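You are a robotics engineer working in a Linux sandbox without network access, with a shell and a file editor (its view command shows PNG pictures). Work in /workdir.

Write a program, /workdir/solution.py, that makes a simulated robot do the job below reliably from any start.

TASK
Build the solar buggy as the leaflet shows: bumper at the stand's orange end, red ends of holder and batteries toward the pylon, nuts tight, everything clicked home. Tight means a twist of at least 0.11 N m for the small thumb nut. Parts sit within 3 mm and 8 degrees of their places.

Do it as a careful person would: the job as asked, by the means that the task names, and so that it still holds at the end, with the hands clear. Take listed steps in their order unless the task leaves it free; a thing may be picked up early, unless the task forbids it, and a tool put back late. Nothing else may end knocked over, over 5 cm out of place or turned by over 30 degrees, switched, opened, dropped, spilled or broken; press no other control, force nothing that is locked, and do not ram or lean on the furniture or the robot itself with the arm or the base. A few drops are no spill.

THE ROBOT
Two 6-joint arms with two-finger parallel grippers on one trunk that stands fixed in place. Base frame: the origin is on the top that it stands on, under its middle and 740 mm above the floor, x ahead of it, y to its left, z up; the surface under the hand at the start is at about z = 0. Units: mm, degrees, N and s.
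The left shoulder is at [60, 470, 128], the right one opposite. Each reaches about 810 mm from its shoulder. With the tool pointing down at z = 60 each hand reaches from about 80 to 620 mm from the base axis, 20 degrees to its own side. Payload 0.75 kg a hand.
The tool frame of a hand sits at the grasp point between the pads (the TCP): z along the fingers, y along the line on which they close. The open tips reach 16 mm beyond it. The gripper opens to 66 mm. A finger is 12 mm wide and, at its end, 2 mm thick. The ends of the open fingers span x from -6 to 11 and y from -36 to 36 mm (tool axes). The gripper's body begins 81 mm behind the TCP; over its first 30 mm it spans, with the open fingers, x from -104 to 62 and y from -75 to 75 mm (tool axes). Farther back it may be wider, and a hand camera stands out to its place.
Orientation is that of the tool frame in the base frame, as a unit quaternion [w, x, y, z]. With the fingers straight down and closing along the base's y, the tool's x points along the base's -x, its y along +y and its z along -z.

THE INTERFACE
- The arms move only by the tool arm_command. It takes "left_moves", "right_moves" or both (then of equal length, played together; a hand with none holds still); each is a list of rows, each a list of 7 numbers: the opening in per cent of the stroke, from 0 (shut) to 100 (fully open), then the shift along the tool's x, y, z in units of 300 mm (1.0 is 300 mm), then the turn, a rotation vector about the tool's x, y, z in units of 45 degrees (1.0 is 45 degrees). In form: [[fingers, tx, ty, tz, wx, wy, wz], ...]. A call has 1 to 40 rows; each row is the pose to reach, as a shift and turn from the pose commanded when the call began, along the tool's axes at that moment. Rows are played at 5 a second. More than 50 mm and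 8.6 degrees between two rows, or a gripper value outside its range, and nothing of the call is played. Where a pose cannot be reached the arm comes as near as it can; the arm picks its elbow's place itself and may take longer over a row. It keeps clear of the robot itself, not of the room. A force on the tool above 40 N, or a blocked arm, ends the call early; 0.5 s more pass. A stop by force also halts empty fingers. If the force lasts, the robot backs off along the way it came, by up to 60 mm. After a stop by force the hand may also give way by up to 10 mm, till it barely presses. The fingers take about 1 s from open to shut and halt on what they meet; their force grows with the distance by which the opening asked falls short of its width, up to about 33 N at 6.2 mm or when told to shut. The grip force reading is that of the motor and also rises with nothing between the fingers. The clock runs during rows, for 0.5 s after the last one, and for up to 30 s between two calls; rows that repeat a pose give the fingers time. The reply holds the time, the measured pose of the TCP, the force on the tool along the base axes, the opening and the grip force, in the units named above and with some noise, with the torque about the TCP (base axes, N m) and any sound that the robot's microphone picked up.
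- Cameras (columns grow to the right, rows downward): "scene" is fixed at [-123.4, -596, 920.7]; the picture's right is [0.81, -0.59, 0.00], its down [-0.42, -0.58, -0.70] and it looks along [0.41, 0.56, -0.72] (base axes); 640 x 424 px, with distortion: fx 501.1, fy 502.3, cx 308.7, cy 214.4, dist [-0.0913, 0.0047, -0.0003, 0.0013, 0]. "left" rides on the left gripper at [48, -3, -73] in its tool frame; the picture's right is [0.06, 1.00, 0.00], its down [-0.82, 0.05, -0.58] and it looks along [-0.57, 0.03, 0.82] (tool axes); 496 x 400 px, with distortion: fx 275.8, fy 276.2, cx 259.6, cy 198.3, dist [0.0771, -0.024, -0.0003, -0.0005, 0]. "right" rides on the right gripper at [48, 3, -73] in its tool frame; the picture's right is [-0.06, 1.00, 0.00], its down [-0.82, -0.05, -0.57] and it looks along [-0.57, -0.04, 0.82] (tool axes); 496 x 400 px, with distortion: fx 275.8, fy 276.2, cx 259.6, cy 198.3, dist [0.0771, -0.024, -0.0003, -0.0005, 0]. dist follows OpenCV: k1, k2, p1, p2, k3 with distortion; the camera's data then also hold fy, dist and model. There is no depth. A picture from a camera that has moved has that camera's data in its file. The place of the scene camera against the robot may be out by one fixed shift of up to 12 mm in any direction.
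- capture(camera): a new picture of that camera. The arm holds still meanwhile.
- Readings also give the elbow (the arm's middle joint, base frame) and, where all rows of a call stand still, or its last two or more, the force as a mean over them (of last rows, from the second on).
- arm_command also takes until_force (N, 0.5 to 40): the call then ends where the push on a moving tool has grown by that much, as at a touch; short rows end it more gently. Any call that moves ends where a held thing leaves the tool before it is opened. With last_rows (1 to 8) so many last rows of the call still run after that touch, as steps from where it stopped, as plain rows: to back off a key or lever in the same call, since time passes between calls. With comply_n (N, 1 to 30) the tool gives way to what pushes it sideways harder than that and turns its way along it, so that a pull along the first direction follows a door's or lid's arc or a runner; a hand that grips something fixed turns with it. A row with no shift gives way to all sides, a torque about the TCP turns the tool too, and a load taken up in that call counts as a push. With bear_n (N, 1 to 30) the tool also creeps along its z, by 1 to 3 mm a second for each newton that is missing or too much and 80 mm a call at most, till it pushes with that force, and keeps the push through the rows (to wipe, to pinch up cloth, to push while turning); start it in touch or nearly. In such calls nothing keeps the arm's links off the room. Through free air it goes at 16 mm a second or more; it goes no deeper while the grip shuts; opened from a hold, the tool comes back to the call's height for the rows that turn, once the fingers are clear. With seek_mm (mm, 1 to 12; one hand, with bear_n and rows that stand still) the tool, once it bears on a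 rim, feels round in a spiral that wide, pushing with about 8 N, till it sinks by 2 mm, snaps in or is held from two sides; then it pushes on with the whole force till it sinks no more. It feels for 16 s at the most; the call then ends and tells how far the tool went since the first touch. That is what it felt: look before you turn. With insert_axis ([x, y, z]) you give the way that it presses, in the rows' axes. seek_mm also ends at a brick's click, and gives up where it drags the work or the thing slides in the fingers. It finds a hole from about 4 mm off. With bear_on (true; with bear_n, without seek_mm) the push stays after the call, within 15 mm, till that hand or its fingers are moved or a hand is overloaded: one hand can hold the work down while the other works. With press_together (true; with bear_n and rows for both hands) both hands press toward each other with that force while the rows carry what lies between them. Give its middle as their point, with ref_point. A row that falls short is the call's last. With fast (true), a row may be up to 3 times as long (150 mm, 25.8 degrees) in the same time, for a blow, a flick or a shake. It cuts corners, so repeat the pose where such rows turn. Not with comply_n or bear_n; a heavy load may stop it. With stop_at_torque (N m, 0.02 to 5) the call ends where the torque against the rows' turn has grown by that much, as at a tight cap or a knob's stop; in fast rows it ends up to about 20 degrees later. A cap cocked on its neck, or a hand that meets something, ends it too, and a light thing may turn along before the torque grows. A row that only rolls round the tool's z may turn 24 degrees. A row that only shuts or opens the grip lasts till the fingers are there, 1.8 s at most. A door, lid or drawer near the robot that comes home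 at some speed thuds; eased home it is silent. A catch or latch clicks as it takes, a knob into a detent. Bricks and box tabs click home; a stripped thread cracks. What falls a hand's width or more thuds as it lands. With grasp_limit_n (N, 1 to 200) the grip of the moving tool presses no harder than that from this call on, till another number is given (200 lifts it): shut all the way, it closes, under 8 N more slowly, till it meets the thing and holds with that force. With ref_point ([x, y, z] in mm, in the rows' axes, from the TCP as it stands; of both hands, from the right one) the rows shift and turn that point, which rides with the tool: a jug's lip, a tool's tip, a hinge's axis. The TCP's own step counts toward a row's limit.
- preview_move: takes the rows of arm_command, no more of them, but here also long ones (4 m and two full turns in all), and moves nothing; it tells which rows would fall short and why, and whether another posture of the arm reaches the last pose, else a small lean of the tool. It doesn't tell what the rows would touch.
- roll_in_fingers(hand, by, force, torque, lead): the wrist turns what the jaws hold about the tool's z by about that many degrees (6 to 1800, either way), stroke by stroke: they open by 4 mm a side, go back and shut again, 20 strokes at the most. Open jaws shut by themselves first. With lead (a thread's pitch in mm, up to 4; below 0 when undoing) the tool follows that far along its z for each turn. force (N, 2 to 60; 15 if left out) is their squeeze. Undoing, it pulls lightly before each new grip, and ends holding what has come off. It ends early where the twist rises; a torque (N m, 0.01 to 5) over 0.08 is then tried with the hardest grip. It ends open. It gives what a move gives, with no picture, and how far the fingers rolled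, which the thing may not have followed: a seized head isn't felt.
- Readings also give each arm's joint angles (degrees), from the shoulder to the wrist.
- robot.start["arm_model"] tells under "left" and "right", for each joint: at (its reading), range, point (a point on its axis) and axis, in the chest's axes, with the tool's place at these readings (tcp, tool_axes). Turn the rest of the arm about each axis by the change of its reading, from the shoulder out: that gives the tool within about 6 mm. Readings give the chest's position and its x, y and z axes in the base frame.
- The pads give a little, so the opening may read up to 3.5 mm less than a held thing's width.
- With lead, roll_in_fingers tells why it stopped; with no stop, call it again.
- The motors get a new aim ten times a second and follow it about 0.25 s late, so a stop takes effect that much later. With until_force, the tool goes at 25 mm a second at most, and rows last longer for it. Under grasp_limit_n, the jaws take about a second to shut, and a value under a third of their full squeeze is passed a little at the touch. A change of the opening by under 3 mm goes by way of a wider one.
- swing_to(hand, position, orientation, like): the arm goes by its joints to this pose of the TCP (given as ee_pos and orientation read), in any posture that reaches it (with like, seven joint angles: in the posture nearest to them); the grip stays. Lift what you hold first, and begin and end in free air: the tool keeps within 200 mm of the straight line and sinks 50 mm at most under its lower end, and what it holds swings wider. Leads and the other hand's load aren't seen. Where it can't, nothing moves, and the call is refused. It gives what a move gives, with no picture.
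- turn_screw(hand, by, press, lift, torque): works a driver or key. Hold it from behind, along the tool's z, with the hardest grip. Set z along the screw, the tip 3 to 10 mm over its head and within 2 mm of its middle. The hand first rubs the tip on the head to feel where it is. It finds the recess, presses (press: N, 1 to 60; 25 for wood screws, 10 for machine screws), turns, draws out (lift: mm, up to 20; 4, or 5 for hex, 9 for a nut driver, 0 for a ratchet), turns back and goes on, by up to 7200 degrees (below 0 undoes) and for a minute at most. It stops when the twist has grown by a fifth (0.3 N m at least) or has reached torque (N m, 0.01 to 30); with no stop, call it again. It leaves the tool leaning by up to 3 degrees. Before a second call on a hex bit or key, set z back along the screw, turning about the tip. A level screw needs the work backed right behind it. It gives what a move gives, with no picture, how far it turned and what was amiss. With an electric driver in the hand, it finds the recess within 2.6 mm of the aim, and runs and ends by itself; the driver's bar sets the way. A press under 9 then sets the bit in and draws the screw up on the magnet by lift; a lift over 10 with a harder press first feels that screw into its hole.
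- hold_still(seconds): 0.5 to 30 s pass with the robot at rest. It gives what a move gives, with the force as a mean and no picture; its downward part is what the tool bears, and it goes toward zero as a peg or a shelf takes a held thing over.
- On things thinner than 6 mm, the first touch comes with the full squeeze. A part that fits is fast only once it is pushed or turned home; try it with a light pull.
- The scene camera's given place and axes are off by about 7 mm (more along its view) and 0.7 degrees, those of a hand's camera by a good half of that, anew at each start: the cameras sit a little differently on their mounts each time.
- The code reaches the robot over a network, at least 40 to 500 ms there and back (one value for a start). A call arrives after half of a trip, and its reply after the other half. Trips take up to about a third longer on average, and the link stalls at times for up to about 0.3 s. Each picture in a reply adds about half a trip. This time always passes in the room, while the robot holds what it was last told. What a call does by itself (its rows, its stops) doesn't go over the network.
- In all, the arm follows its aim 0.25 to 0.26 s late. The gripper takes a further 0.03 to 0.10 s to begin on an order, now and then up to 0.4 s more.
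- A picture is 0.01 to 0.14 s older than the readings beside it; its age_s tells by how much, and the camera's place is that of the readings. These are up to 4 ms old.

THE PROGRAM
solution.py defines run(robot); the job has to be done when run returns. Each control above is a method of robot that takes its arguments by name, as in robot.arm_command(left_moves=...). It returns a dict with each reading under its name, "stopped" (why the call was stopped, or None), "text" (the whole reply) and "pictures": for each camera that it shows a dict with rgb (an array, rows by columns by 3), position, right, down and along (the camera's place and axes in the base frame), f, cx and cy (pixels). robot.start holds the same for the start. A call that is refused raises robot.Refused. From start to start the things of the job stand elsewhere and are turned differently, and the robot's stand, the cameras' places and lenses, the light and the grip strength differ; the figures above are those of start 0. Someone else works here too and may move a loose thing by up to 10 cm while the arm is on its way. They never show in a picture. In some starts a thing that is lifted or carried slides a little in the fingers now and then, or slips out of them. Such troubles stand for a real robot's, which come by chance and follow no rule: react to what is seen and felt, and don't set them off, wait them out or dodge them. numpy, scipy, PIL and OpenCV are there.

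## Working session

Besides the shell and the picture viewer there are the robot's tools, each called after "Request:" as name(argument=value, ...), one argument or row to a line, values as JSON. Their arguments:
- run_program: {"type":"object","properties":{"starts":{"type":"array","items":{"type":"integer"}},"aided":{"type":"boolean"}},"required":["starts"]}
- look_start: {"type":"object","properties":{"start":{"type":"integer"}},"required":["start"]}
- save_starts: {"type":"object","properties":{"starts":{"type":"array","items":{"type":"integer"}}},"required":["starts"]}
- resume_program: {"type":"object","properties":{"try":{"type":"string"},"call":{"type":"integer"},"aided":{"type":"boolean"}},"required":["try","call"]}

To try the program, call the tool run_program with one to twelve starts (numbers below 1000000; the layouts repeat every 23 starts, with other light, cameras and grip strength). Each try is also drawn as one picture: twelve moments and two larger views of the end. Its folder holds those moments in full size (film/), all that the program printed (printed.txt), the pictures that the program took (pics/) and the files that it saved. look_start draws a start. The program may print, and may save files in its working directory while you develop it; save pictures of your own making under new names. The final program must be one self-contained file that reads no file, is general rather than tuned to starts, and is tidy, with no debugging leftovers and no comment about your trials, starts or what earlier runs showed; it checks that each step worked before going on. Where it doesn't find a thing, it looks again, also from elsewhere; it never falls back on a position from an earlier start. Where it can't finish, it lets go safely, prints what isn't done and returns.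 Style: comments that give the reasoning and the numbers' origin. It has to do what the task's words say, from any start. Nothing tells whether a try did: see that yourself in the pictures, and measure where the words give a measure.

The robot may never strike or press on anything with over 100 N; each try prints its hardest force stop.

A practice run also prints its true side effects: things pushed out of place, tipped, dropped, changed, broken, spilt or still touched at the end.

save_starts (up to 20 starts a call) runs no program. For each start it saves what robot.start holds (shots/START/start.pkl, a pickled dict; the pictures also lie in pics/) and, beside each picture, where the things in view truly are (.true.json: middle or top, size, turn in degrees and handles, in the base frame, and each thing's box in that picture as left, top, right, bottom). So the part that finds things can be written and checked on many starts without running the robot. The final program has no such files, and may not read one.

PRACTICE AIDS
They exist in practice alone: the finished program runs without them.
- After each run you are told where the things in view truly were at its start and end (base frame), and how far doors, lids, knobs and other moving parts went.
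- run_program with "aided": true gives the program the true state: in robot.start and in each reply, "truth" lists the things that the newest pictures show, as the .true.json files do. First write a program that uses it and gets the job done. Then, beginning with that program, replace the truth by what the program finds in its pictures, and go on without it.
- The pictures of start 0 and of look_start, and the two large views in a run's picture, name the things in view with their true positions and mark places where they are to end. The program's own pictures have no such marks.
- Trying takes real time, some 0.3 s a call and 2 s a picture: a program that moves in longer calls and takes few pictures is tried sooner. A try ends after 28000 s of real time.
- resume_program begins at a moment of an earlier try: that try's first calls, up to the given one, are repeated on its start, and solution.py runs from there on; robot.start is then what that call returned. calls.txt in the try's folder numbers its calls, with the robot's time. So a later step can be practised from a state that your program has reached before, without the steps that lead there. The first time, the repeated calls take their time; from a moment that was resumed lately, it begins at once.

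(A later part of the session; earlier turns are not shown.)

View /workdir/tmp/m.png

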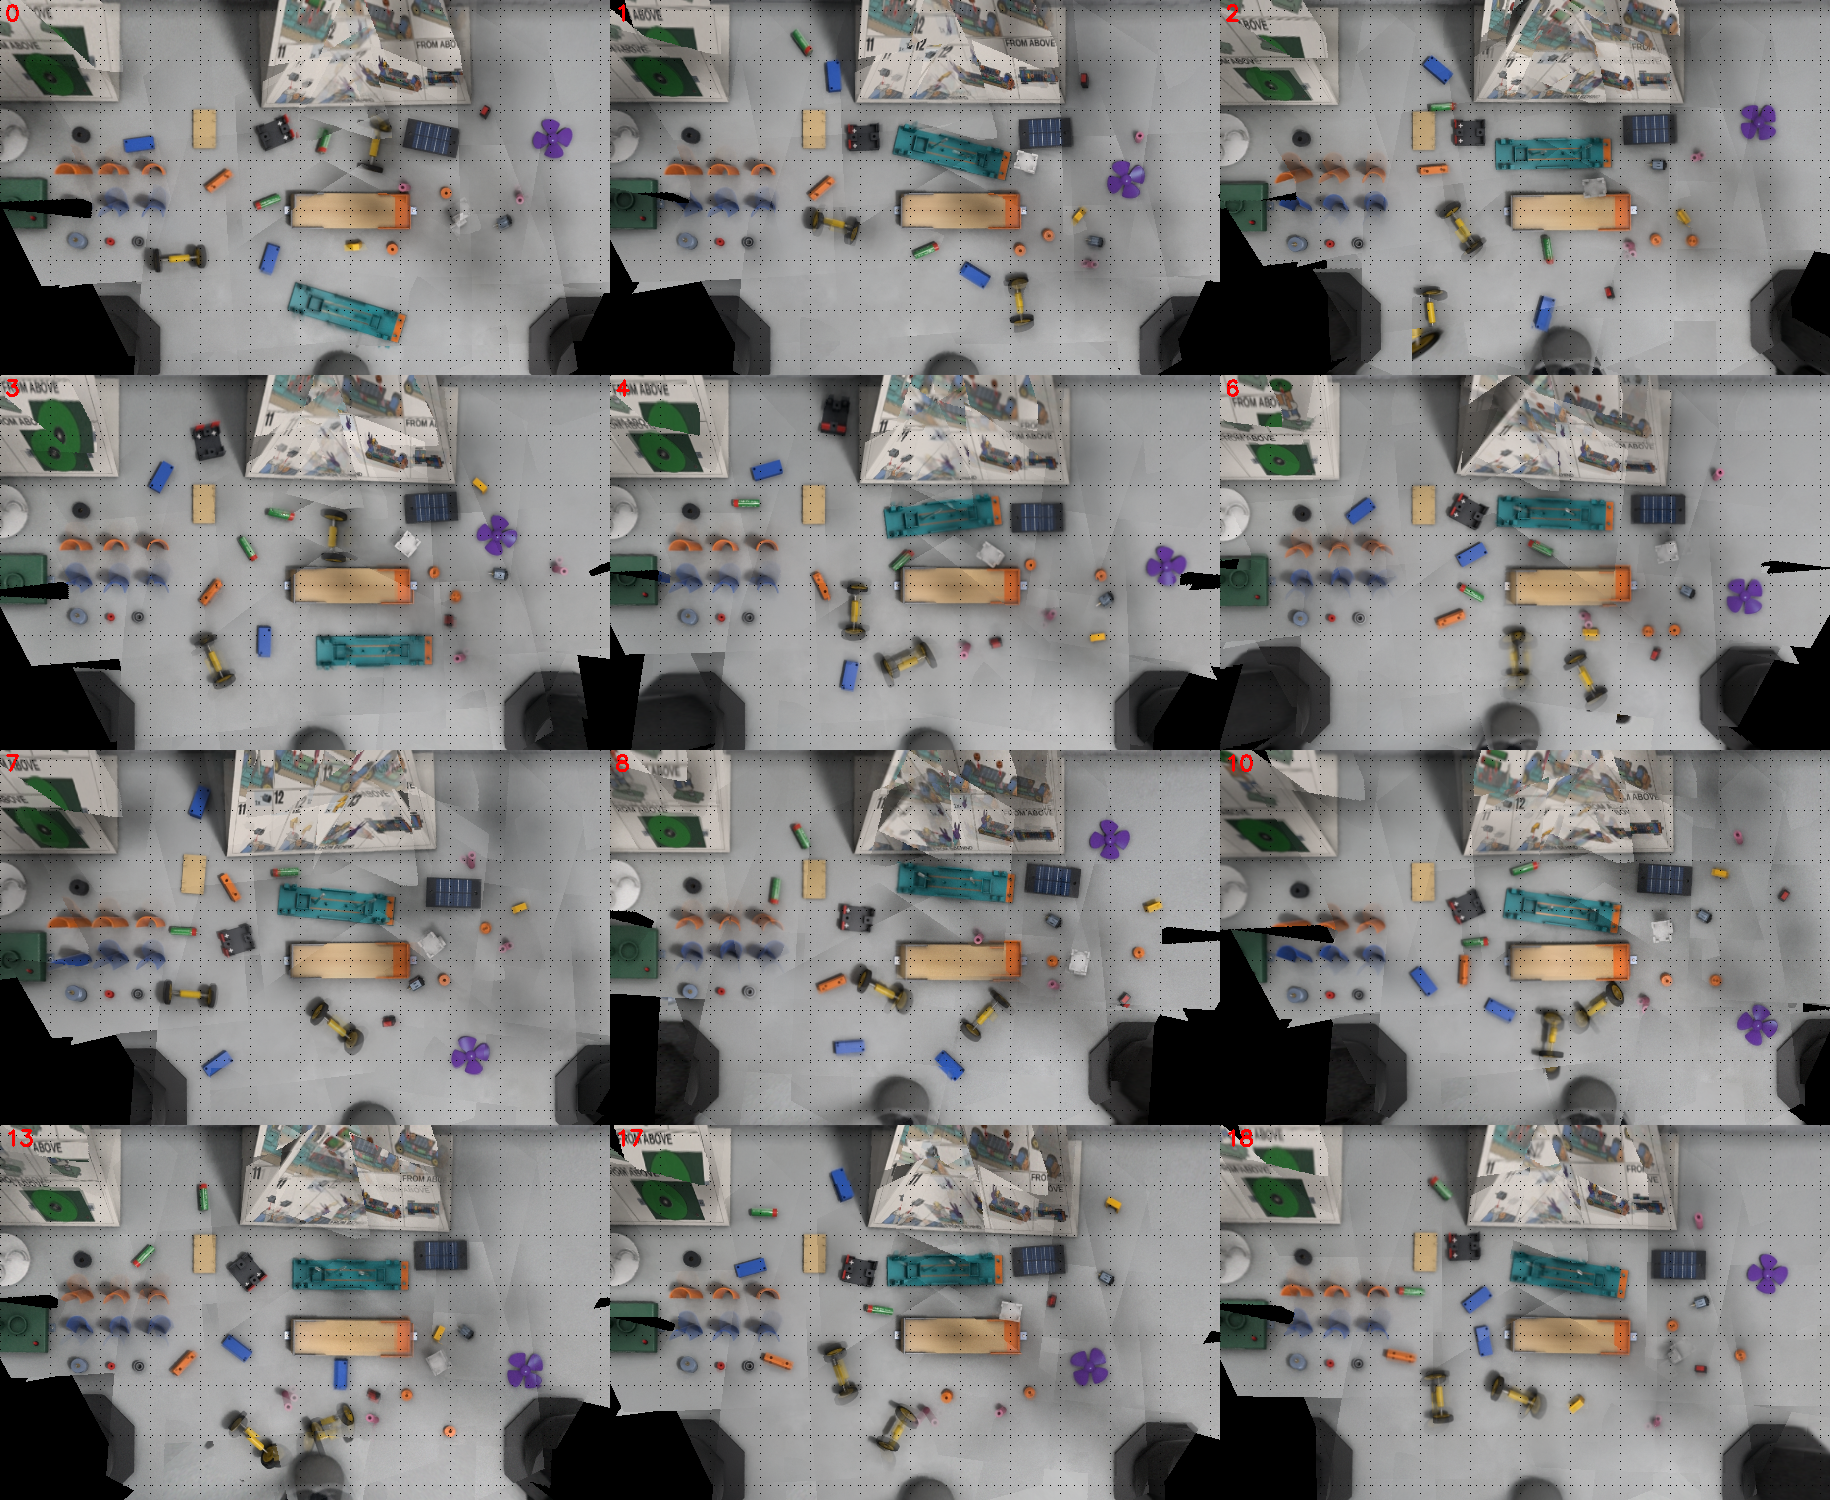

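```bash
cd /workdir && ls -la . src tmp exp && wc -l src/*.py && cat src/a_geometry.py src/b_solids.py
```

```text
.:
total 80
drwxr-xr-x  9 agent agent  4096 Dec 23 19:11 .
drwxr-xr-x 22 root  root   4096 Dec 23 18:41 ..
-rw-r--r--  1 agent agent   237 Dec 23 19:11 build.py
drwxr-xr-x  2 agent agent  4096 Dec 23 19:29 exp
drwxr-xr-x  2 agent agent  4096 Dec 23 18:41 pics
drwxr-xr-x 39 agent agent  4096 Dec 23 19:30 runs
drwxr-xr-x 22 agent agent  4096 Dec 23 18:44 shots
-rw-r--r--  1 agent agent 32874 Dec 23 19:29 solution.py
drwxr-xr-x  2 agent agent  4096 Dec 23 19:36 src
drwxr-xr-x  3 agent agent  4096 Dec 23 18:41 start0
drwxr-xr-x  2 agent agent  4096 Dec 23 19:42 tmp

exp:
total 20
drwxr-xr-x 2 agent agent 4096 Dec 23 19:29 .
drwxr-xr-x 9 agent agent 4096 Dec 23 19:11 ..
-rw-r--r-- 1 agent agent 1379 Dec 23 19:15 hyst.py
-rw-r--r-- 1 agent agent 1877 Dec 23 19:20 hyst2.py
-rw-r--r-- 1 agent agent 1594 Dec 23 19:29 survey.py

src:
total 64
drwxr-xr-x 2 agent agent  4096 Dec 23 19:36 .
drwxr-xr-x 9 agent agent  4096 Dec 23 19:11 ..
-rw-r--r-- 1 agent agent  1958 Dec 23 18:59 a_geometry.py
-rw-r--r-- 1 agent agent  7623 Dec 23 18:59 b_solids.py
-rw-r--r-- 1 agent agent  5393 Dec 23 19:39 c_parts.py
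-rw-r--r-- 1 agent agent 14978 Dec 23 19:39 d_vision.py
-rw-r--r-- 1 agent agent 10478 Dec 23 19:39 e_arm.py
-rw-r--r-- 1 agent agent  7680 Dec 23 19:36 f_world.py

tmp:
total 632420
drwxr-xr-x 2 agent agent      4096 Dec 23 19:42 .
drwxr-xr-x 9 agent agent      4096 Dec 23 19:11 ..
-rw-r--r-- 1 agent agent    198243 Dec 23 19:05 ba0.pkl
-rw-r--r-- 1 agent agent     78988 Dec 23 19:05 ba6.pkl
-rw-r--r-- 1 agent agent       498 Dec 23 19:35 c1.py
-rw-r--r-- 1 agent agent       494 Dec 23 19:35 c2.py
-rw-r--r-- 1 agent agent    572651 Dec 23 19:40 cal.pkl
-rw-r--r-- 1 agent agent       688 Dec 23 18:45 cam.py
-rw-r--r-- 1 agent agent      9013 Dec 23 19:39 cams.pkl
-rw-r--r-- 1 agent agent      1614 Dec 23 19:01 core.py
-rw-r--r-- 1 agent agent      2492 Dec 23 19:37 data.py
-rw-r--r-- 1 agent agent      1927 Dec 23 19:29 fake.py
-rw-r--r-- 1 agent agent      1090 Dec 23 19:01 fing.py
-rw-r--r-- 1 agent agent      3372 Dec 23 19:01 fing2.py
-rw-r--r-- 1 agent agent      1314 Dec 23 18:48 kin.py
-rw-r--r-- 1 agent agent   3851680 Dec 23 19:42 m.png
-rw-r--r-- 1 agent agent    630924 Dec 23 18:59 m1.png
-rw-r--r-- 1 agent agent    585375 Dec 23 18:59 m2.png
-rw-r--r-- 1 agent agent       615 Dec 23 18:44 mont.py
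-rw-r--r-- 1 agent agent      6773 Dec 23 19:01 mounts.pkl
-rw-r--r-- 1 agent agent 641497131 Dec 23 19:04 obs.pkl
-rw-r--r-- 1 agent agent      3528 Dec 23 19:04 par.pkl
-rw-r--r-- 1 agent agent      1079 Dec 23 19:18 plot.py
-rw-r--r-- 1 agent agent      1166 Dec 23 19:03 s1.py
-rw-r--r-- 1 agent agent       626 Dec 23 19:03 s2.py
-rw-r--r-- 1 agent agent       917 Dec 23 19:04 s3.py
-rw-r--r-- 1 agent agent      1999 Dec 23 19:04 s4.py
-rw-r--r-- 1 agent agent      3634 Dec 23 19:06 s5.py
-rw-r--r-- 1 agent agent      1386 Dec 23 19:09 s6.py
-rw-r--r-- 1 agent agent       534 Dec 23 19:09 s7.py
-rw-r--r-- 1 agent agent      7368 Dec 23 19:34 shapes.py
-rw-r--r-- 1 agent agent       652 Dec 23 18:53 show.py
-rw-r--r-- 1 agent agent       317 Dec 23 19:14 v1.py
-rw-r--r-- 1 agent agent       400 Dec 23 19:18 v2.py
-rw-r--r-- 1 agent agent       528 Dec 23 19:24 v3.py
-rw-r--r-- 1 agent agent       728 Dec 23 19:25 v4.py
-rw-r--r-- 1 agent agent       833 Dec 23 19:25 v5.py
-rw-r--r-- 1 agent agent      1241 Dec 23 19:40 w1.py
-rw-r--r-- 1 agent agent      2469 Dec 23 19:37 w2.py
-rw-r--r-- 1 agent agent      1267 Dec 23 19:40 w3.py
-rw-r--r-- 1 agent agent       859 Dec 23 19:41 w4.py
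-rw-r--r-- 1 agent agent       198 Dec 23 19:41 w5.py
-rw-r--r-- 1 agent agent       949 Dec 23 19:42 w6.py
   84 src/a_geometry.py
  143 src/b_solids.py
   84 src/c_parts.py
  286 src/d_vision.py
  199 src/e_arm.py
  157 src/f_world.py
  953 total
import itertools
import math

import cv2
import numpy as np
from scipy.spatial.transform import Rotation

# ------------------------------------------------------------------ geometry
# A pose is a 4 x 4 matrix in mm. A twist is (shift in mm, rotation vector in
# radians), both along the axes of the pose that it changes.

DEG = math.pi / 180


def unit(v):
    v = np.asarray(v, float)
    return v / np.maximum(np.linalg.norm(v, axis=-1, keepdims=True), 1e-12)


def turn(rotvec):
    return cv2.Rodrigues(np.asarray(rotvec, float))[0]


def rotvec(matrix):
    return Rotation.from_matrix(matrix[:3, :3]).as_rotvec()


def pose(position=(0, 0, 0), axes=None):
    out = np.eye(4)
    out[:3, 3] = position
    if axes is not None:
        out[:3, :3] = axes
    return out


def shift(x=0.0, y=0.0, z=0.0):
    return pose((x, y, z))


def spin(axis, degrees):
    return pose(axes=turn(np.eye(3)["xyz".index(axis)] * degrees * DEG))


def inverse(t):
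    return pose(-t[:3, :3].T @ t[:3, 3], t[:3, :3].T)


def apply(t, points):
    return np.asarray(points, float) @ t[:3, :3].T + t[:3, 3]


def twisted(t, twist):
    return t @ pose(twist[:3], turn(twist[3:]))


def twist_between(a, b):
    d = inverse(a) @ b
    return np.r_[d[:3, 3], rotvec(d)]


def carry_twist(t):
    """Maps a twist of a frame to the twist of a second one fixed in it at t."""
    r, (x, y, z) = t[:3, :3].T, t[:3, 3]
    out = np.zeros((6, 6))
    out[:3, :3] = out[3:, 3:] = r
    out[:3, 3:] = -r @ np.array([[0, -z, y], [z, 0, -x], [-y, x, 0]])
    return out


def spread(mm, degrees):
    """Covariance of a twist from its standard deviations."""
    return np.diag(np.r_[np.ones(3) * mm, np.ones(3) * degrees * DEG] ** 2)


def heading(t):
    return math.degrees(math.atan2(t[1, 0], t[0, 0]))


def on_table(x, y, yaw, z=0.0):
    return shift(x, y, z) @ spin("z", yaw)


def angle_between(a, b):
    return math.degrees(math.acos(np.clip(unit(a) @ unit(b), -1, 1)))


# -------------------------------------------------------------------- solids
# Every thing is a union of boxes and cylinders. A piece is (round?, pose of
# its middle, half sizes, paint); a cylinder's axis is its own z.

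# Paints as (red, green, blue), white balanced, with the table at 170.
PAINTS = {
    "table": (170, 170, 170), "teal": (52, 125, 125), "orange": (205, 115, 55),
    "blue": (70, 110, 190), "yellow": (205, 170, 45), "pink": (195, 115, 145),
    "purple": (105, 60, 145), "green": (60, 145, 80), "red": (190, 60, 60),
    "black": (62, 62, 66), "hole": (25, 25, 25), "white": (195, 195, 195),
    "steel": (150, 150, 152), "slate": (105, 115, 130), "wood": (200, 175, 130),
    "cell": (75, 90, 120), "grey": (125, 125, 130), "brass": (150, 125, 75),
}
PAINT_INDEX = {name: k for k, name in enumerate(PAINTS)}
# Brightness and two colour differences: linear, so that blur leaves edges in place.
TO_FEATURES = np.array([[1 / 3, 1 / 3, 1 / 3], [0.7, -0.7, 0], [0.4, 0.4, -0.8]], np.float32)
PAINT_FEATURES = np.array(list(PAINTS.values()), np.float32) @ TO_FEATURES.T


def box(x, y, z, paint, frame=np.eye(4)):
    """Each of x, y, z is a range, or a number for a range symmetric about 0."""
    ends = np.array([(-v, v) if np.isscalar(v) else sorted(v) for v in (x, y, z)], float)
    return [(False, frame @ pose(ends.mean(1)), (ends[:, 1] - ends[:, 0]) / 2, paint)]


def rod(axis, through, span, radius, paint):
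    """A cylinder along x, y or z; through gives its place on the other two axes."""
    low, high = (-span, span) if np.isscalar(span) else sorted(span)
    middle = np.insert(np.array(through, float), "xyz".index(axis), (low + high) / 2)
    lay = {"x": spin("y", 90), "y": spin("x", -90), "z": np.eye(4)}[axis]
    return [(True, pose(middle) @ lay, np.array([radius, radius, (high - low) / 2]), paint)]


def bore(x, y, z, radius):
    """A hole shows as a dark disc on the face that it opens in."""
    return rod("z", (x, y), (z - 0.02, z + 0.02), radius, "hole")


def moved(pieces, t):
    return [(is_round, t @ frame, half, paint) for is_round, frame, half, paint in pieces]


def mirrored(pieces, axes):
    """The pieces together with their mirror images across the named axes."""
    for axis in axes:
        flip = np.diag([-1.0 if name == axis else 1.0 for name in "xyzw"])
        pieces = pieces + [(r, flip @ frame @ np.diag([-1.0, 1, 1, 1]), half, paint)
                           for r, frame, half, paint in pieces]
    return pieces


class Solid:
    def __init__(self, pieces):
        self.round = np.array([p[0] for p in pieces])
        self.frames = np.array([p[1] for p in pieces])
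        self.halves = np.array([p[2] for p in pieces])
        self.paints = np.array([PAINT_INDEX[p[3]] for p in pieces])
        signs = np.array(list(itertools.product((-1, 1), repeat=3)))
        self.corners = np.concatenate([apply(f, signs * h) for f, h in zip(self.frames, self.halves)])
        self.low, self.high = self.corners.min(0), self.corners.max(0)
        self.middle = (self.low + self.high) / 2
        self.radius = np.linalg.norm(self.high - self.low) / 2
        self._fixed_edges = {}

    @staticmethod
    def _line(a, b, step):
        count = max(1, round(np.linalg.norm(b - a) / (3 * step)))
        along = (np.arange(3 * count) + 0.5) / (3 * count)
        return a + along[:, None] * (b - a), np.tile(unit(b - a), (3 * count, 1))

    def edges(self, eye, step):
        """Points about a step apart on all edges, in runs of three, and their tangents."""
        if step not in self._fixed_edges:
            found = []
            for is_round, frame, half in zip(self.round, self.frames, self.halves):
                if is_round:
                    count = 3 * max(6, round(2 * math.pi * half[0] / (3 * step)))
                    a = np.arange(count) * 2 * math.pi / count
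                    tangent = np.c_[-np.sin(a), np.cos(a), 0 * a] @ frame[:3, :3].T
                    for z in (-half[2], half[2])[bool(half[2] < 0.1):]:
                        rim = np.c_[half[0] * np.cos(a), half[0] * np.sin(a), 0 * a + z]
                        found.append((apply(frame, rim), tangent))
                    continue
                for k, u, v in itertools.product(range(3), (-1, 1), (-1, 1)):
                    thin = half[(k + 1) % 3] < 0.1 and u < 0 or half[(k + 2) % 3] < 0.1 and v < 0
                    if half[k] > 0.7 * step and not thin:
                        ends = [np.roll([s, u, v], k) * half for s in (-1, 1)]
                        found.append(self._line(*apply(frame, ends), step))
            self._fixed_edges[step] = [tuple(np.concatenate(v) for v in zip(*found))] if found else []
        found = list(self._fixed_edges[step])
        for frame, half in zip(self.frames[self.round], self.halves[self.round]):
            x, y, _ = apply(inverse(frame), eye)
            if half[2] > 0.7 * step and math.hypot(x, y) > half[0]:
                for side in (-1, 1):
                    a = math.atan2(y, x) + side * math.acos(half[0] / math.hypot(x, y))
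                    ends = [(half[0] * math.cos(a), half[0] * math.sin(a), s * half[2]) for s in (-1, 1)]
                    found.append(self._line(*apply(frame, ends), step))
        return [np.concatenate(v) for v in zip(*found)]

    def cast(self, eye, rays):
        """First hit of unit rays from the eye: distance (inf for none), paint and normal."""
        depth = np.full(len(rays), np.inf)
        paint, normal = np.zeros(len(rays), int), np.zeros((len(rays), 3))
        to_middle = self.frames[:, :3, 3] - eye
        reach = (to_middle ** 2).sum(1) - (self.halves ** 2).sum(1)
        along = rays @ to_middle.T
        ray, piece = np.nonzero(along * np.abs(along) >= reach - 1e6 * (reach < 0))
        if not len(ray):
            return depth, paint, normal
        axes, half, is_round = self.frames[piece, :3, :3], self.halves[piece], self.round[piece]
        o = -np.einsum("mij,mi->mj", self.frames[:, :3, :3], to_middle)[piece]
        d = np.einsum("nij,ni->nj", axes, rays[ray])
        d[np.abs(d) < 1e-9] = 1e-9
        near, far = (-o - half * np.sign(d)) / d, (-o + half * np.sign(d)) / d
        a, b = (d[:, :2] ** 2).sum(1), (o[:, :2] * d[:, :2]).sum(1)
        square = b * b - a * ((o[:, :2] ** 2).sum(1) - half[:, 0] ** 2)
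        root = np.sqrt(np.maximum(square, 0))
        near[is_round, :2] = ((-b - root) / a)[is_round, None]
        far[is_round, :2] = ((-b + root) / a)[is_round, None]
        enter = near.max(1)
        hits = np.flatnonzero((enter < far.min(1)) & (enter > 0))
        hits = hits[np.argsort(-enter[hits])]
        first = np.full(len(rays), -1)
        first[ray[hits]] = hits
        seen = first >= 0
        k = first[seen]
        face = near[k].argmax(1)
        local = -np.eye(3)[face] * np.sign(d[k])
        wall = is_round[k] & (face < 2)
        local[wall] = unit((o[k] + d[k] * enter[k, None])[wall] * [1, 1, 0])
        depth[seen], paint[seen] = enter[k], self.paints[piece[k]]
        normal[seen] = np.einsum("nij,nj->ni", axes[k], local)
        return depth, paint, normal

    def distance(self, points):
        """How far each point lies outside (negative: inside)."""
        local = np.einsum("mij,nmi->nmj", self.frames[:, :3, :3], points[:, None] - self.frames[:, :3, 3])
        over = np.abs(local) - self.halves
        over[:, self.round, 0] = np.hypot(*local[:, self.round, :2].transpose(2, 0, 1)) - self.halves[self.round, 0]
        over[:, self.round, 1] = -1e3
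        return (np.linalg.norm(np.maximum(over, 0), axis=2) + np.minimum(over.max(2), 0)).min(1)
```

```bash
cd /workdir && cat src/c_parts.py src/d_vision.py
```

```text
# --------------------------------------------------------------------- parts
# Sizes in mm, measured from close pictures of the kit. Each part's origin is the
# middle of its underside, with x toward the bumper once it is built in.

# A finger is a wedge: rows of (z, x from, x to, thickness) in the tool frame.
FINGER = [(16, -1.4, 8.6, 2), (-20, -14.4, 16, 17.5), (-48, -25.3, 30.7, 23), (-66, -30.3, 34.7, 24)]


class Kind:
    """key: the paint that it is found by; symmetry: the least turn that leaves it the same (0: any)."""

    def __init__(self, name, pieces, key, symmetry, count=1, rest=0.0):
        self.name, self.solid, self.key = name, Solid(pieces), key
        self.symmetry, self.count, self.rest = symmetry, count, rest


def pocket(x, half_x, half_y, top):
    walls = mirrored(box((half_x - 2.2, half_x), half_y, (DECK, top), "teal"), "x")
    return moved(walls + mirrored(box(half_x - 2.2, (half_y - 2.2, half_y), (DECK, top), "teal"), "y"), shift(x))


DECK = 3.0
FRONT_AXLE, REAR_AXLE, BUMPER_PEGS, SWITCH_POCKET, PYLON_POCKET, BAY = 85.5, -96.4, 107.4, 60.1, -68.2, -2.5
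POST, POST_TOP, STAND_TOP = 42.0, 55.0, 19.8

AXLE_BLOCKS = (mirrored(box((2.8, 11.9), (20, 28), (DECK, 16), "teal"), "xy")
               + rod("z", (8, 24), (16, 20), 1.8, "teal") + rod("z", (-8, -24), (16, 20), 1.8, "teal"))
CHASSIS = Kind("chassis", (
    box(116, 29, (0, DECK), "teal") + box((100.3, 114.3), 28, (DECK, DECK + 0.04), "orange")
    + mirrored(rod("z", (BUMPER_PEGS, 16), (DECK, 11.4), 2.2, "teal") + box((BAY - 36.2, BAY + 36.2), (26.4, 29), (DECK, 10), "teal")
               + box((-55.8, 51.7), (8.8, 11.3), (DECK, DECK + 0.04), "orange"), "y")
    + moved(AXLE_BLOCKS, shift(FRONT_AXLE)) + moved(AXLE_BLOCKS, shift(REAR_AXLE))
    + pocket(SWITCH_POCKET, 8.3, 13.5, 6.8) + pocket(PYLON_POCKET, 12.3, 14.7, 9.5)
    + moved(mirrored(rod("z", (20, 0), (DECK, 9.6), 2.2, "teal") + rod("z", (POST, 0), (DECK, 40.6), 2.5, "teal")
                     + rod("z", (POST, 0), (40.6, POST_TOP), 2.5, "steel"), "x"), shift(BAY))), "teal", 360)


def stand_end(sign, paint):
    return (box((sign * 117.3, sign * 119.4), 32.2, (STAND_TOP, 26.2), paint)
            + mirrored(box((sign * 60, sign * 117.3), (30.1, 32.2), (STAND_TOP, 26.2), paint), "y")
            + box((sign * 119.2, sign * 132.1), 7.6, (0, 2), "steel"))


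STAND = Kind("stand", box((-119.2, 90.8), 32.2, (0, STAND_TOP), "wood") + box((90.8, 119.2), 32.2, (0, STAND_TOP), "orange")
             + stand_end(1, "orange") + stand_end(-1, "grey"), "wood", 360)
AXLE = Kind("axle", moved(rod("y", (0, 0), 19.5, 5.1, "yellow") + rod("y", (0, 0), 37.3, 1.8, "steel") + mirrored(
    rod("y", (0, 0), (37.3, 47.3), 21.7, "black") + rod("y", (0, 0), (37.25, 47.35), 15.7, "yellow"), "y"),
    shift(z=21.7)), "yellow", 180, count=2)
KEEPER = Kind("keeper", box(12, 28, (0, 10), "blue") + bore(8, 24, 10, 2.1) + bore(-8, -24, 10, 2.1), "blue", 180, count=2)
BUMPER = Kind("bumper", box(7, 28, (0, 14), "orange") + mirrored(bore(0, 16, 14, 2.6), "y"), "orange", 180)
SWITCH = Kind("switch", box(6, 11, (0, 15.5), "black") + box(4.3, 7.2, (15.5, 18), "red"), "red", 180)
HOLDER = Kind("holder", (
    box(29.6, 25, (0, 1.8), "black") + mirrored(box((13.1, 29.4), 7.5, (1.8, 8.5), "black") + bore(20, 0, 8.5, 2.8), "x")
    + mirrored(box((13, 26.6), (22.9, 25), (1.8, 8.6), "black"), "xy")
    + mirrored(box((26.6, 29.6), (7.5, 22.5), (1.8, 17.3), "black") + box((-29.4, -26.6), (7.5, 22.5), (1.8, 17.5), "red")
               + box((-22.2, -13.8), (13.8, 16.2), (1.8, 1.84), "white") + box((-19.2, -16.8), (10.8, 19.2), (1.8, 1.84), "white"), "y")),
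    "black", 360)
BATTERY = Kind("battery", rod("x", (0, 7.1), (-15, 25), 7.1, "green") + rod("x", (0, 7.1), (-24, -15), 7.1, "red"), "green", 360, count=2)
SPACER = Kind("spacer", rod("z", (0, 0), (0, 36), 7, "pink") + bore(0, 0, 36, 2.9), "pink", 0, count=2)
PANEL = Kind("panel", (
    box(52, 28, (0, 2), "black") + mirrored(bore(POST, 0, 2, 3), "x") + box(33.5, 25, (2, 2.02), "cell")
    + mirrored(box((7.9, 9.1), (1, 24), (2, 2.06), "white") + box((25, 26.2), (1, 24), (2, 2.06), "white"), "xy")),
    "cell", 180, rest=12.0)
NUT = Kind("nut", rod("z", (0, 0), (0, 11), 10.5, "orange") + bore(0, 0, 11, 2.8), "orange", 0, count=2)
PYLON = Kind("pylon", (
    box(9.4, 12.4, (0, 6.5), "white") + box(6.8, 8, (6.5, 59.3), "white") + box(15.8, 13.8, (59.3, 61), "white")
    + mirrored(box((6.5, 15.8), (10.6, 13.8), (61, 67), "white") + box((13.4, 15.8), (5.5, 10.6), (61, 67), "white"), "xy")),
    "white", 180)


def motor_body(span, paint):
    return box(span, 6, (0, 15), paint) + mirrored(rod("x", (2.5, 7.5), span, 7.5, paint), "y")


MOTOR = Kind("motor", (
    motor_body((-10.9, 9.9), "slate") + motor_body((9.9, 15.4), "black") + rod("x", (0, 7.5), (-16, -10.9), 2.8, "brass")
    + rod("x", (0, 7.5), (-23, -16), 1, "white") + mirrored(box((-2, 5), (1.7, 3.7), (15, 15.04), "hole"), "y")), "slate", 360)
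CLIP = Kind("clip", box(6.3, 14.1, (17, 19), "yellow") + mirrored(box(6.3, (10.5, 14.1), (0, 17), "yellow"), "y"), "yellow", 180)
PROPELLER = Kind("propeller", rod("z", (0, 0), (0, 14), 8, "purple") + [
    piece for k in range(4) for piece in moved(rod("z", (22, 0), (4, 5), 13, "purple"), spin("z", 90 * k))], "purple", 90)

PARTS = [CHASSIS, AXLE, KEEPER, BUMPER, SWITCH, HOLDER, BATTERY, SPACER, PANEL, NUT, PYLON, MOTOR, CLIP, PROPELLER]


# -------------------------------------------------------------------- vision
# A thing is located by laying the edges of its solid on the edges in a hand
# camera's picture. All results are relative to that camera, so they don't
# suffer from the arm's own errors.


# Ranges of hue (degrees), vividness and brightness that the paints took in many lights.
COLOUR_RANGES = {
    "teal": ((190, 230), (0.25, 2), (20, 220)), "wood": ((55, 85), (0.13, 0.45), (90, 300)),
}


def finger_corners(gap, side):
    return np.array([(x, side * (gap / 2 + y), z) for z, x0, x1, thick in FINGER
                     for x in (x0, x1) for y in (0, thick)])


class View:
    """One picture, white balanced, with the fingers masked out."""

    def __init__(self, picture, gains, tool_in_camera, gap):
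        self.focal = np.array([picture["f"], picture.get("fy", picture["f"])])
        self.centre = np.array([picture["cx"], picture["cy"]])
        self.lens = np.array(picture.get("dist", [0] * 5), float)
        rgb = picture["rgb"].astype(np.float32) * np.float32(gains)
        self.free = np.ones(rgb.shape[:2], np.uint8)
        for side in (-1, 1) if gap is not None else ():
            corners = self.pixels(apply(tool_in_camera, finger_corners(gap, side)))
            cv2.fillConvexPoly(self.free, cv2.convexHull(corners.round().astype(np.int32)), 0)
        self.free = cv2.erode(self.free, np.ones((7, 7), np.uint8), borderValue=0)
        features = rgb @ TO_FEATURES.T
        few = features[::4, ::4][self.free[::4, ::4] > 0]
        grey = np.hypot(few[:, 1], few[:, 2]) < 0.1 * few[:, 0]
        level = np.percentile(few[grey, 0] if grey.sum() > 100 else few[:, 0], 75)
        self.features = features * np.float32(PAINTS["table"][0] / level)
        self._slopes, self._colours = {}, None

    def matches(self, paint):
        """Mask of the pixels that could show this paint."""
        if self._colours is None:
            light, a, b = cv2.split(cv2.GaussianBlur(self.features, (0, 0), 0.7))
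            self._colours = np.degrees(np.arctan2(b, a)), np.hypot(a, b) / (light + 12), light
        hue, vividness, light = self._colours
        (hue_from, hue_to), (dull, vivid), (dark, bright) = COLOUR_RANGES[paint]
        return (((hue - hue_from) % 360 <= hue_to - hue_from) & (vividness >= dull) & (vividness <= vivid)
                & (light >= dark) & (light <= bright) & (self.free > 0))

    def pixels(self, points):
        flat = points[..., :2] / np.maximum(points[..., 2:], 1.0)
        x, y = flat[..., 0], flat[..., 1]
        k1, k2, p1, p2, _ = self.lens
        r2 = np.minimum(x * x + y * y, 2.0)
        bent = flat * (1 + k1 * r2 + k2 * r2 * r2)[..., None]
        bent += np.stack([2 * p1 * x * y + p2 * (r2 + 2 * x * x), p1 * (r2 + 2 * y * y) + 2 * p2 * x * y], -1)
        return bent * self.focal + self.centre

    def rays(self, pixels):
        flat = (np.reshape(pixels, (-1, 1, 2)) - self.centre) / self.focal
        flat = cv2.undistortPoints(flat.astype(float), np.eye(3), self.lens)[:, 0]
        return unit(np.c_[flat, np.ones(len(flat))])

    @staticmethod
    def read(image, pixels, method=cv2.INTER_LINEAR):
        grid = np.float32(pixels).reshape(len(pixels), -1, 2)
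        if not grid.size:
            return np.zeros(pixels.shape[:-1] + image.shape[2:], image.dtype)
        return cv2.remap(image, grid, None, method).reshape(pixels.shape[:-1] + image.shape[2:])

    def is_free(self, pixels):
        return self.read(self.free, pixels, cv2.INTER_NEAREST) > 0

    def slopes(self, blur):
        """Gradients of the features to the right and downward, per pixel."""
        if blur not in self._slopes:
            smooth = cv2.GaussianBlur(self.features, (0, 0), blur)
            self._slopes[blur] = [cv2.Scharr(smooth, -1, *d, scale=1 / 32) * self.free[..., None]
                                  for d in ((1, 0), (0, 1))]
        return self._slopes[blur]


def cast(scene, rays):
    """First hits of the camera's rays on a list of (solid, pose in the camera)."""
    depth = np.full(len(rays), np.inf)
    paint, normal, owner = np.zeros(len(rays), int), np.zeros((len(rays), 3)), np.full(len(rays), -1)
    for k, (solid, t) in enumerate(scene):
        middle = apply(t, solid.middle)
        near = np.flatnonzero((rays @ middle) ** 2 >= middle @ middle - solid.radius ** 2)
        if len(near):
            d, p, n = solid.cast(inverse(t)[:3, 3], rays[near] @ t[:3, :3])
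            closer = d < depth[near]
            near = near[closer]
            depth[near], paint[near], normal[near], owner[near] = d[closer], p[closer], n[closer] @ t[:3, :3].T, k
    return depth, paint, normal, owner


class Outline:
    """Short runs of edge that should show in a picture, and the step in colour across each."""

    def __init__(self, view, points, tangents, contrast, t):
        self.view, self.points, self.tangents, self.contrast = view, points, tangents, contrast
        self.place(t)

    def place(self, t):
        seen = apply(t, self.points)
        self.pixels = self.view.pixels(seen)
        along = self.view.pixels(seen + 0.1 * self.tangents @ t[:3, :3].T) - self.pixels
        self.normals = unit(along[..., ::-1] * [-1, 1])

    @classmethod
    def of(cls, view, solid, t, others=(), spacing=3.0):
        eye = inverse(t)[:3, 3]
        distance = max(np.linalg.norm(solid.middle - eye) - 0.3 * solid.radius, 60)
        step = 2 ** (round(2 * math.log2(spacing * distance / view.focal[0])) / 2)
        points, tangents = (v.reshape(-1, 3, 3) for v in solid.edges(eye, step))
        out = cls(view, points, tangents, np.zeros((len(points), 3)), t)
        sight = unit(points[:, 1] - eye)
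        out.keep(view.is_free(out.pixels).all(1) & (apply(t, points[:, 1])[:, 2] > 20)
                 & (np.abs((sight * tangents[:, 1]).sum(1)) < 0.97))
        if not len(out.points):
            return out
        # Two rays just beside each run tell whether it is hidden and what lies on its sides.
        sides = out.pixels[:, 1, None] + out.normals[:, 1, None] * np.array([[-0.6], [0.6]])
        rays = view.rays(sides)
        depth, paint, normal, owner = (v.reshape(len(sides), 2, -1) for v in cast([(solid, t), *others], rays))
        own = np.linalg.norm(out.points[:, 1] - eye, axis=1)
        behind = (depth[..., 0] - own[:, None]) / (own[:, None] / view.focal[0])
        slack = 1.2 + 1.5 / np.maximum(np.abs((rays.reshape(normal.shape) * normal).sum(2)), 0.1)
        visible = (behind > -slack).all(1) & ((behind < slack) & (owner[..., 0] == 0)).any(1)
        differs = (paint[:, 0, 0] != paint[:, 1, 0]) | ((normal[:, 0] * normal[:, 1]).sum(1) < 0.8)
        out.contrast = PAINT_FEATURES[paint[:, 1, 0]] - PAINT_FEATURES[paint[:, 0, 0]]
        out.keep(visible & (differs | (behind > slack + 4).any(1)))
        return out

    def keep(self, chosen):
        for name in ("points", "tangents", "contrast", "pixels", "normals"):
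            setattr(self, name, getattr(self, name)[chosen])

    def response(self, offsets, blur):
        """How well the picture's gradient answers each run when moved by (run, offset, 2) pixels."""
        where = self.pixels[:, :, None] + offsets[:, None]
        slope = sum((self.view.read(image, where) * np.float32(self.normals[:, :, None, k, None])).mean(1)
                    for k, image in enumerate(self.view.slopes(blur)))
        colour = np.linalg.norm(self.contrast[:, 1:], axis=1)[:, None]
        hue_step = (slope[..., 1:] * self.contrast[:, None, 1:]).sum(2) / np.maximum(colour, 1)
        # Shading can turn round all but the large steps in brightness.
        light = np.where(np.abs(self.contrast[:, :1]) > 75, slope[..., 0] * np.sign(self.contrast[:, :1]),
                         np.abs(slope[..., 0]))
        coloured = hue_step + np.minimum(0.5 * np.abs(slope[..., 0]), np.maximum(hue_step, 0))
        return np.maximum(np.where(colour > 25, coloured, light), 0)

    def weights(self):
        """Edges between different paints show in any light; creases may not."""
        return np.where(np.abs(self.contrast).max(1) > 25, 1.0, 0.45)

    def best_shift(self, reach):
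        """The shift of the whole outline, in pixels, that lays it on most edges; and its score."""
        grid = np.linspace(-1, 1, 2 * max(1, math.ceil(reach / 1.7)) + 1) * reach
        offsets = np.stack(np.meshgrid(grid, grid), -1).reshape(-1, 2)
        offsets = offsets[np.linalg.norm(offsets, axis=1) <= 1.1 * reach]
        answer = self.response(np.broadcast_to(offsets, (len(self.points),) + offsets.shape), 1.2)
        score = self.weights() @ (answer / (answer + 3)) / self.weights().sum()
        score -= 0.02 * (offsets ** 2).sum(1) / reach ** 2
        return offsets[score.argmax()], score.max()

    def candidates(self, reach):
        """Edges found along each run's normal: offsets in pixels and strengths from 0 to 1."""
        steps = np.arange(-reach, reach + 0.1, 0.5)
        answer = self.response(self.normals[:, 1, None] * steps[:, None], 0.6)
        before, middle, after = answer[:, :-2], answer[:, 1:-1], answer[:, 2:]
        peak = (middle > before) & (middle >= after)
        offsets = steps[1:-1] + 0.25 * (before - after) / np.minimum(before - 2 * middle + after, -1e-6) * peak
        strength = middle ** 2 / (middle ** 2 + 6) * (middle / (answer.max(1, keepdims=True) + 1e-6)) ** 0.5
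        return offsets, strength * peak

    def jacobian(self, t):
        """Pixels along each run's normal per twist of the thing."""
        point = self.points[:, 1]
        seen = apply(t, point)
        scaled = self.normals[:, 1] * self.view.focal / seen[:, 2:]
        push = np.c_[scaled, -(scaled * seen[:, :2]).sum(1) / seen[:, 2]] @ t[:3, :3]
        return np.c_[push, np.cross(point, push)]


class Fit:
    """A pose in the camera, what the picture alone knows of it, and how well it fits (0 to 1)."""

    def __init__(self, t, information=np.zeros((6, 6)), quality=0.0, runs=0):
        self.pose, self.information, self.quality, self.runs = t, information, quality, runs


def align(outline, t, prior, covariance, widths):
    """Weighted least squares onto the nearest edges, with a capture width that shrinks."""
    stiffness = np.linalg.inv(covariance)
    outline.place(t)
    offsets, strength = outline.candidates(2 * widths[0] + 1)
    start = outline.pixels[:, 1], outline.normals[:, 1]
    for width in widths:
        miss = offsets - ((outline.pixels[:, 1] - start[0]) * start[1]).sum(1)[:, None]
        near = strength * np.exp(-0.5 * (miss / width) ** 2)
        total = near.sum(1)
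        weight = outline.weights() * total / (total + 0.25)
        # Errors along one edge go together, so many runs count for less than their number.
        weight /= 0.5 ** 2 * max(1.0, weight.sum() / 40)
        rows = outline.jacobian(t)
        information = rows.T * weight @ rows
        pull = rows.T @ (weight * (near * miss).sum(1) / (total + 1e-9))
        t = twisted(t, np.linalg.solve(information + stiffness, pull + stiffness @ twist_between(t, prior)))
        outline.place(t)
    quality = outline.weights() @ near.max(1) / outline.weights().sum()
    return Fit(t, information, quality, len(near))


def slid(outline, t, covariance, reach):
    """The likeliest change of pose that slides the outline onto the most edges within reach pixels."""
    wanted = outline.normals[:, 1] @ outline.best_shift(reach)[0]
    rows = outline.jacobian(t)
    weighted = rows.T * 8 / len(rows)
    return twisted(t, np.linalg.solve(weighted @ rows + np.linalg.inv(covariance), weighted @ wanted))


def fit(view, solid, guess, covariance, reach=6.0, others=(), prior=None):
    """Locates a solid whose picture lies within reach pixels of the guess."""
    t, prior = guess, guess if prior is None else prior
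    if reach > 2:
        outline = Outline.of(view, solid, t, others, 3.0)
        outline.keep(slice(None, None, 1 + len(outline.points) // 150))
        if len(outline.points) < 5:
            return Fit(guess)
        t = slid(outline, t, covariance, reach)
    for widths in ((2.5, 2.5, 2, 2, 1.5, 1.5), (1.3, 1.1, 1, 0.9, 0.9)):
        outline = Outline.of(view, solid, t, others, 3.0 if widths[0] > 2 else 2.0)
        if len(outline.points) < 5:
            return Fit(guess)
        found = align(outline, t, prior, covariance, widths)
        t = found.pose
    return found


def fit_from_afar(view, solid, guess, covariance, reach):
    """For large things with many look-alike edges: the strong ones are matched first."""
    def strong_edges(t):
        outline = Outline.of(view, solid, t)
        outline.keep(outline.weights() > 0.9)
        outline.keep(slice(None, None, 1 + len(outline.points) // 150))
        return outline
    outline = strong_edges(guess)
    if len(outline.points) < 10:
        return Fit(guess)
    t = align(outline, slid(outline, guess, covariance, reach), guess, covariance, (7, 7, 6, 5, 4, 3)).pose
    return fit(view, solid, t, covariance, 0, prior=guess)


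def finger_outline(view, gap, tool_in_camera):
    """The edges of both fingers that stand against the background: outer, tip and inner."""
    points, tangents = [], []
    for side in (-1, 1):
        for a, b, runs in (((15.6, 17.0, -19), (8.8, 2.4, 15), 10), ((7.6, 0, 16), (-0.4, 0, 16), 3),
                           ((-2.1, 0.2, 14), (-17.6, 4.5, -29), 14)):
            a, b = ((np.array(p) + [0, gap / 2, 0]) * [1, side, 1] for p in (a, b))
            points.append(a + (np.arange(3 * runs) + 0.5)[:, None] / (3 * runs) * (b - a))
            tangents.append(np.tile(unit(b - a) * side, (3 * runs, 1)))
    points, tangents = (np.concatenate(v).reshape(-1, 3, 3) for v in (points, tangents))
    return Outline(view, points, tangents, np.tile([100.0, 0, 0], (len(points), 1)), tool_in_camera)


def calibrate_camera(pictures, given_mount, gap):
    """White balance from the grey table, and the camera's true place on the hand from the fingers."""
    colours = np.concatenate([p["rgb"][:140:3, ::3].reshape(-1, 3) for p in pictures]).astype(float) + 1
    colours = colours[colours.mean(1) > np.percentile(colours.mean(1), 30)]
    gains = 1 / np.median(colours / colours.mean(1)[:, None], 0)
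    # Only the fingers stay in place from picture to picture, so only they stay sharp.
    blend = dict(pictures[0], rgb=np.percentile([p["rgb"] for p in pictures], 70, axis=0))
    view, given = View(blend, gains, None, None), inverse(given_mount)
    fits = []
    for depth in (-12, -8, -4, 0, 4, 8, 12):
        t = shift(z=depth) @ given
        outline = finger_outline(view, gap, t)
        t = shift(*outline.best_shift(30)[0] * t[2, 3] / view.focal) @ t
        for widths in ((6, 6, 5, 4, 3), (2, 1.5, 1, 1, 0.9)):
            found = align(outline, t, given, spread(6, 0.3), widths)
            t = found.pose
        fits.append(found)
    best = max(fits, key=lambda f: f.quality)
    return gains, inverse(best.pose), best.quality
```

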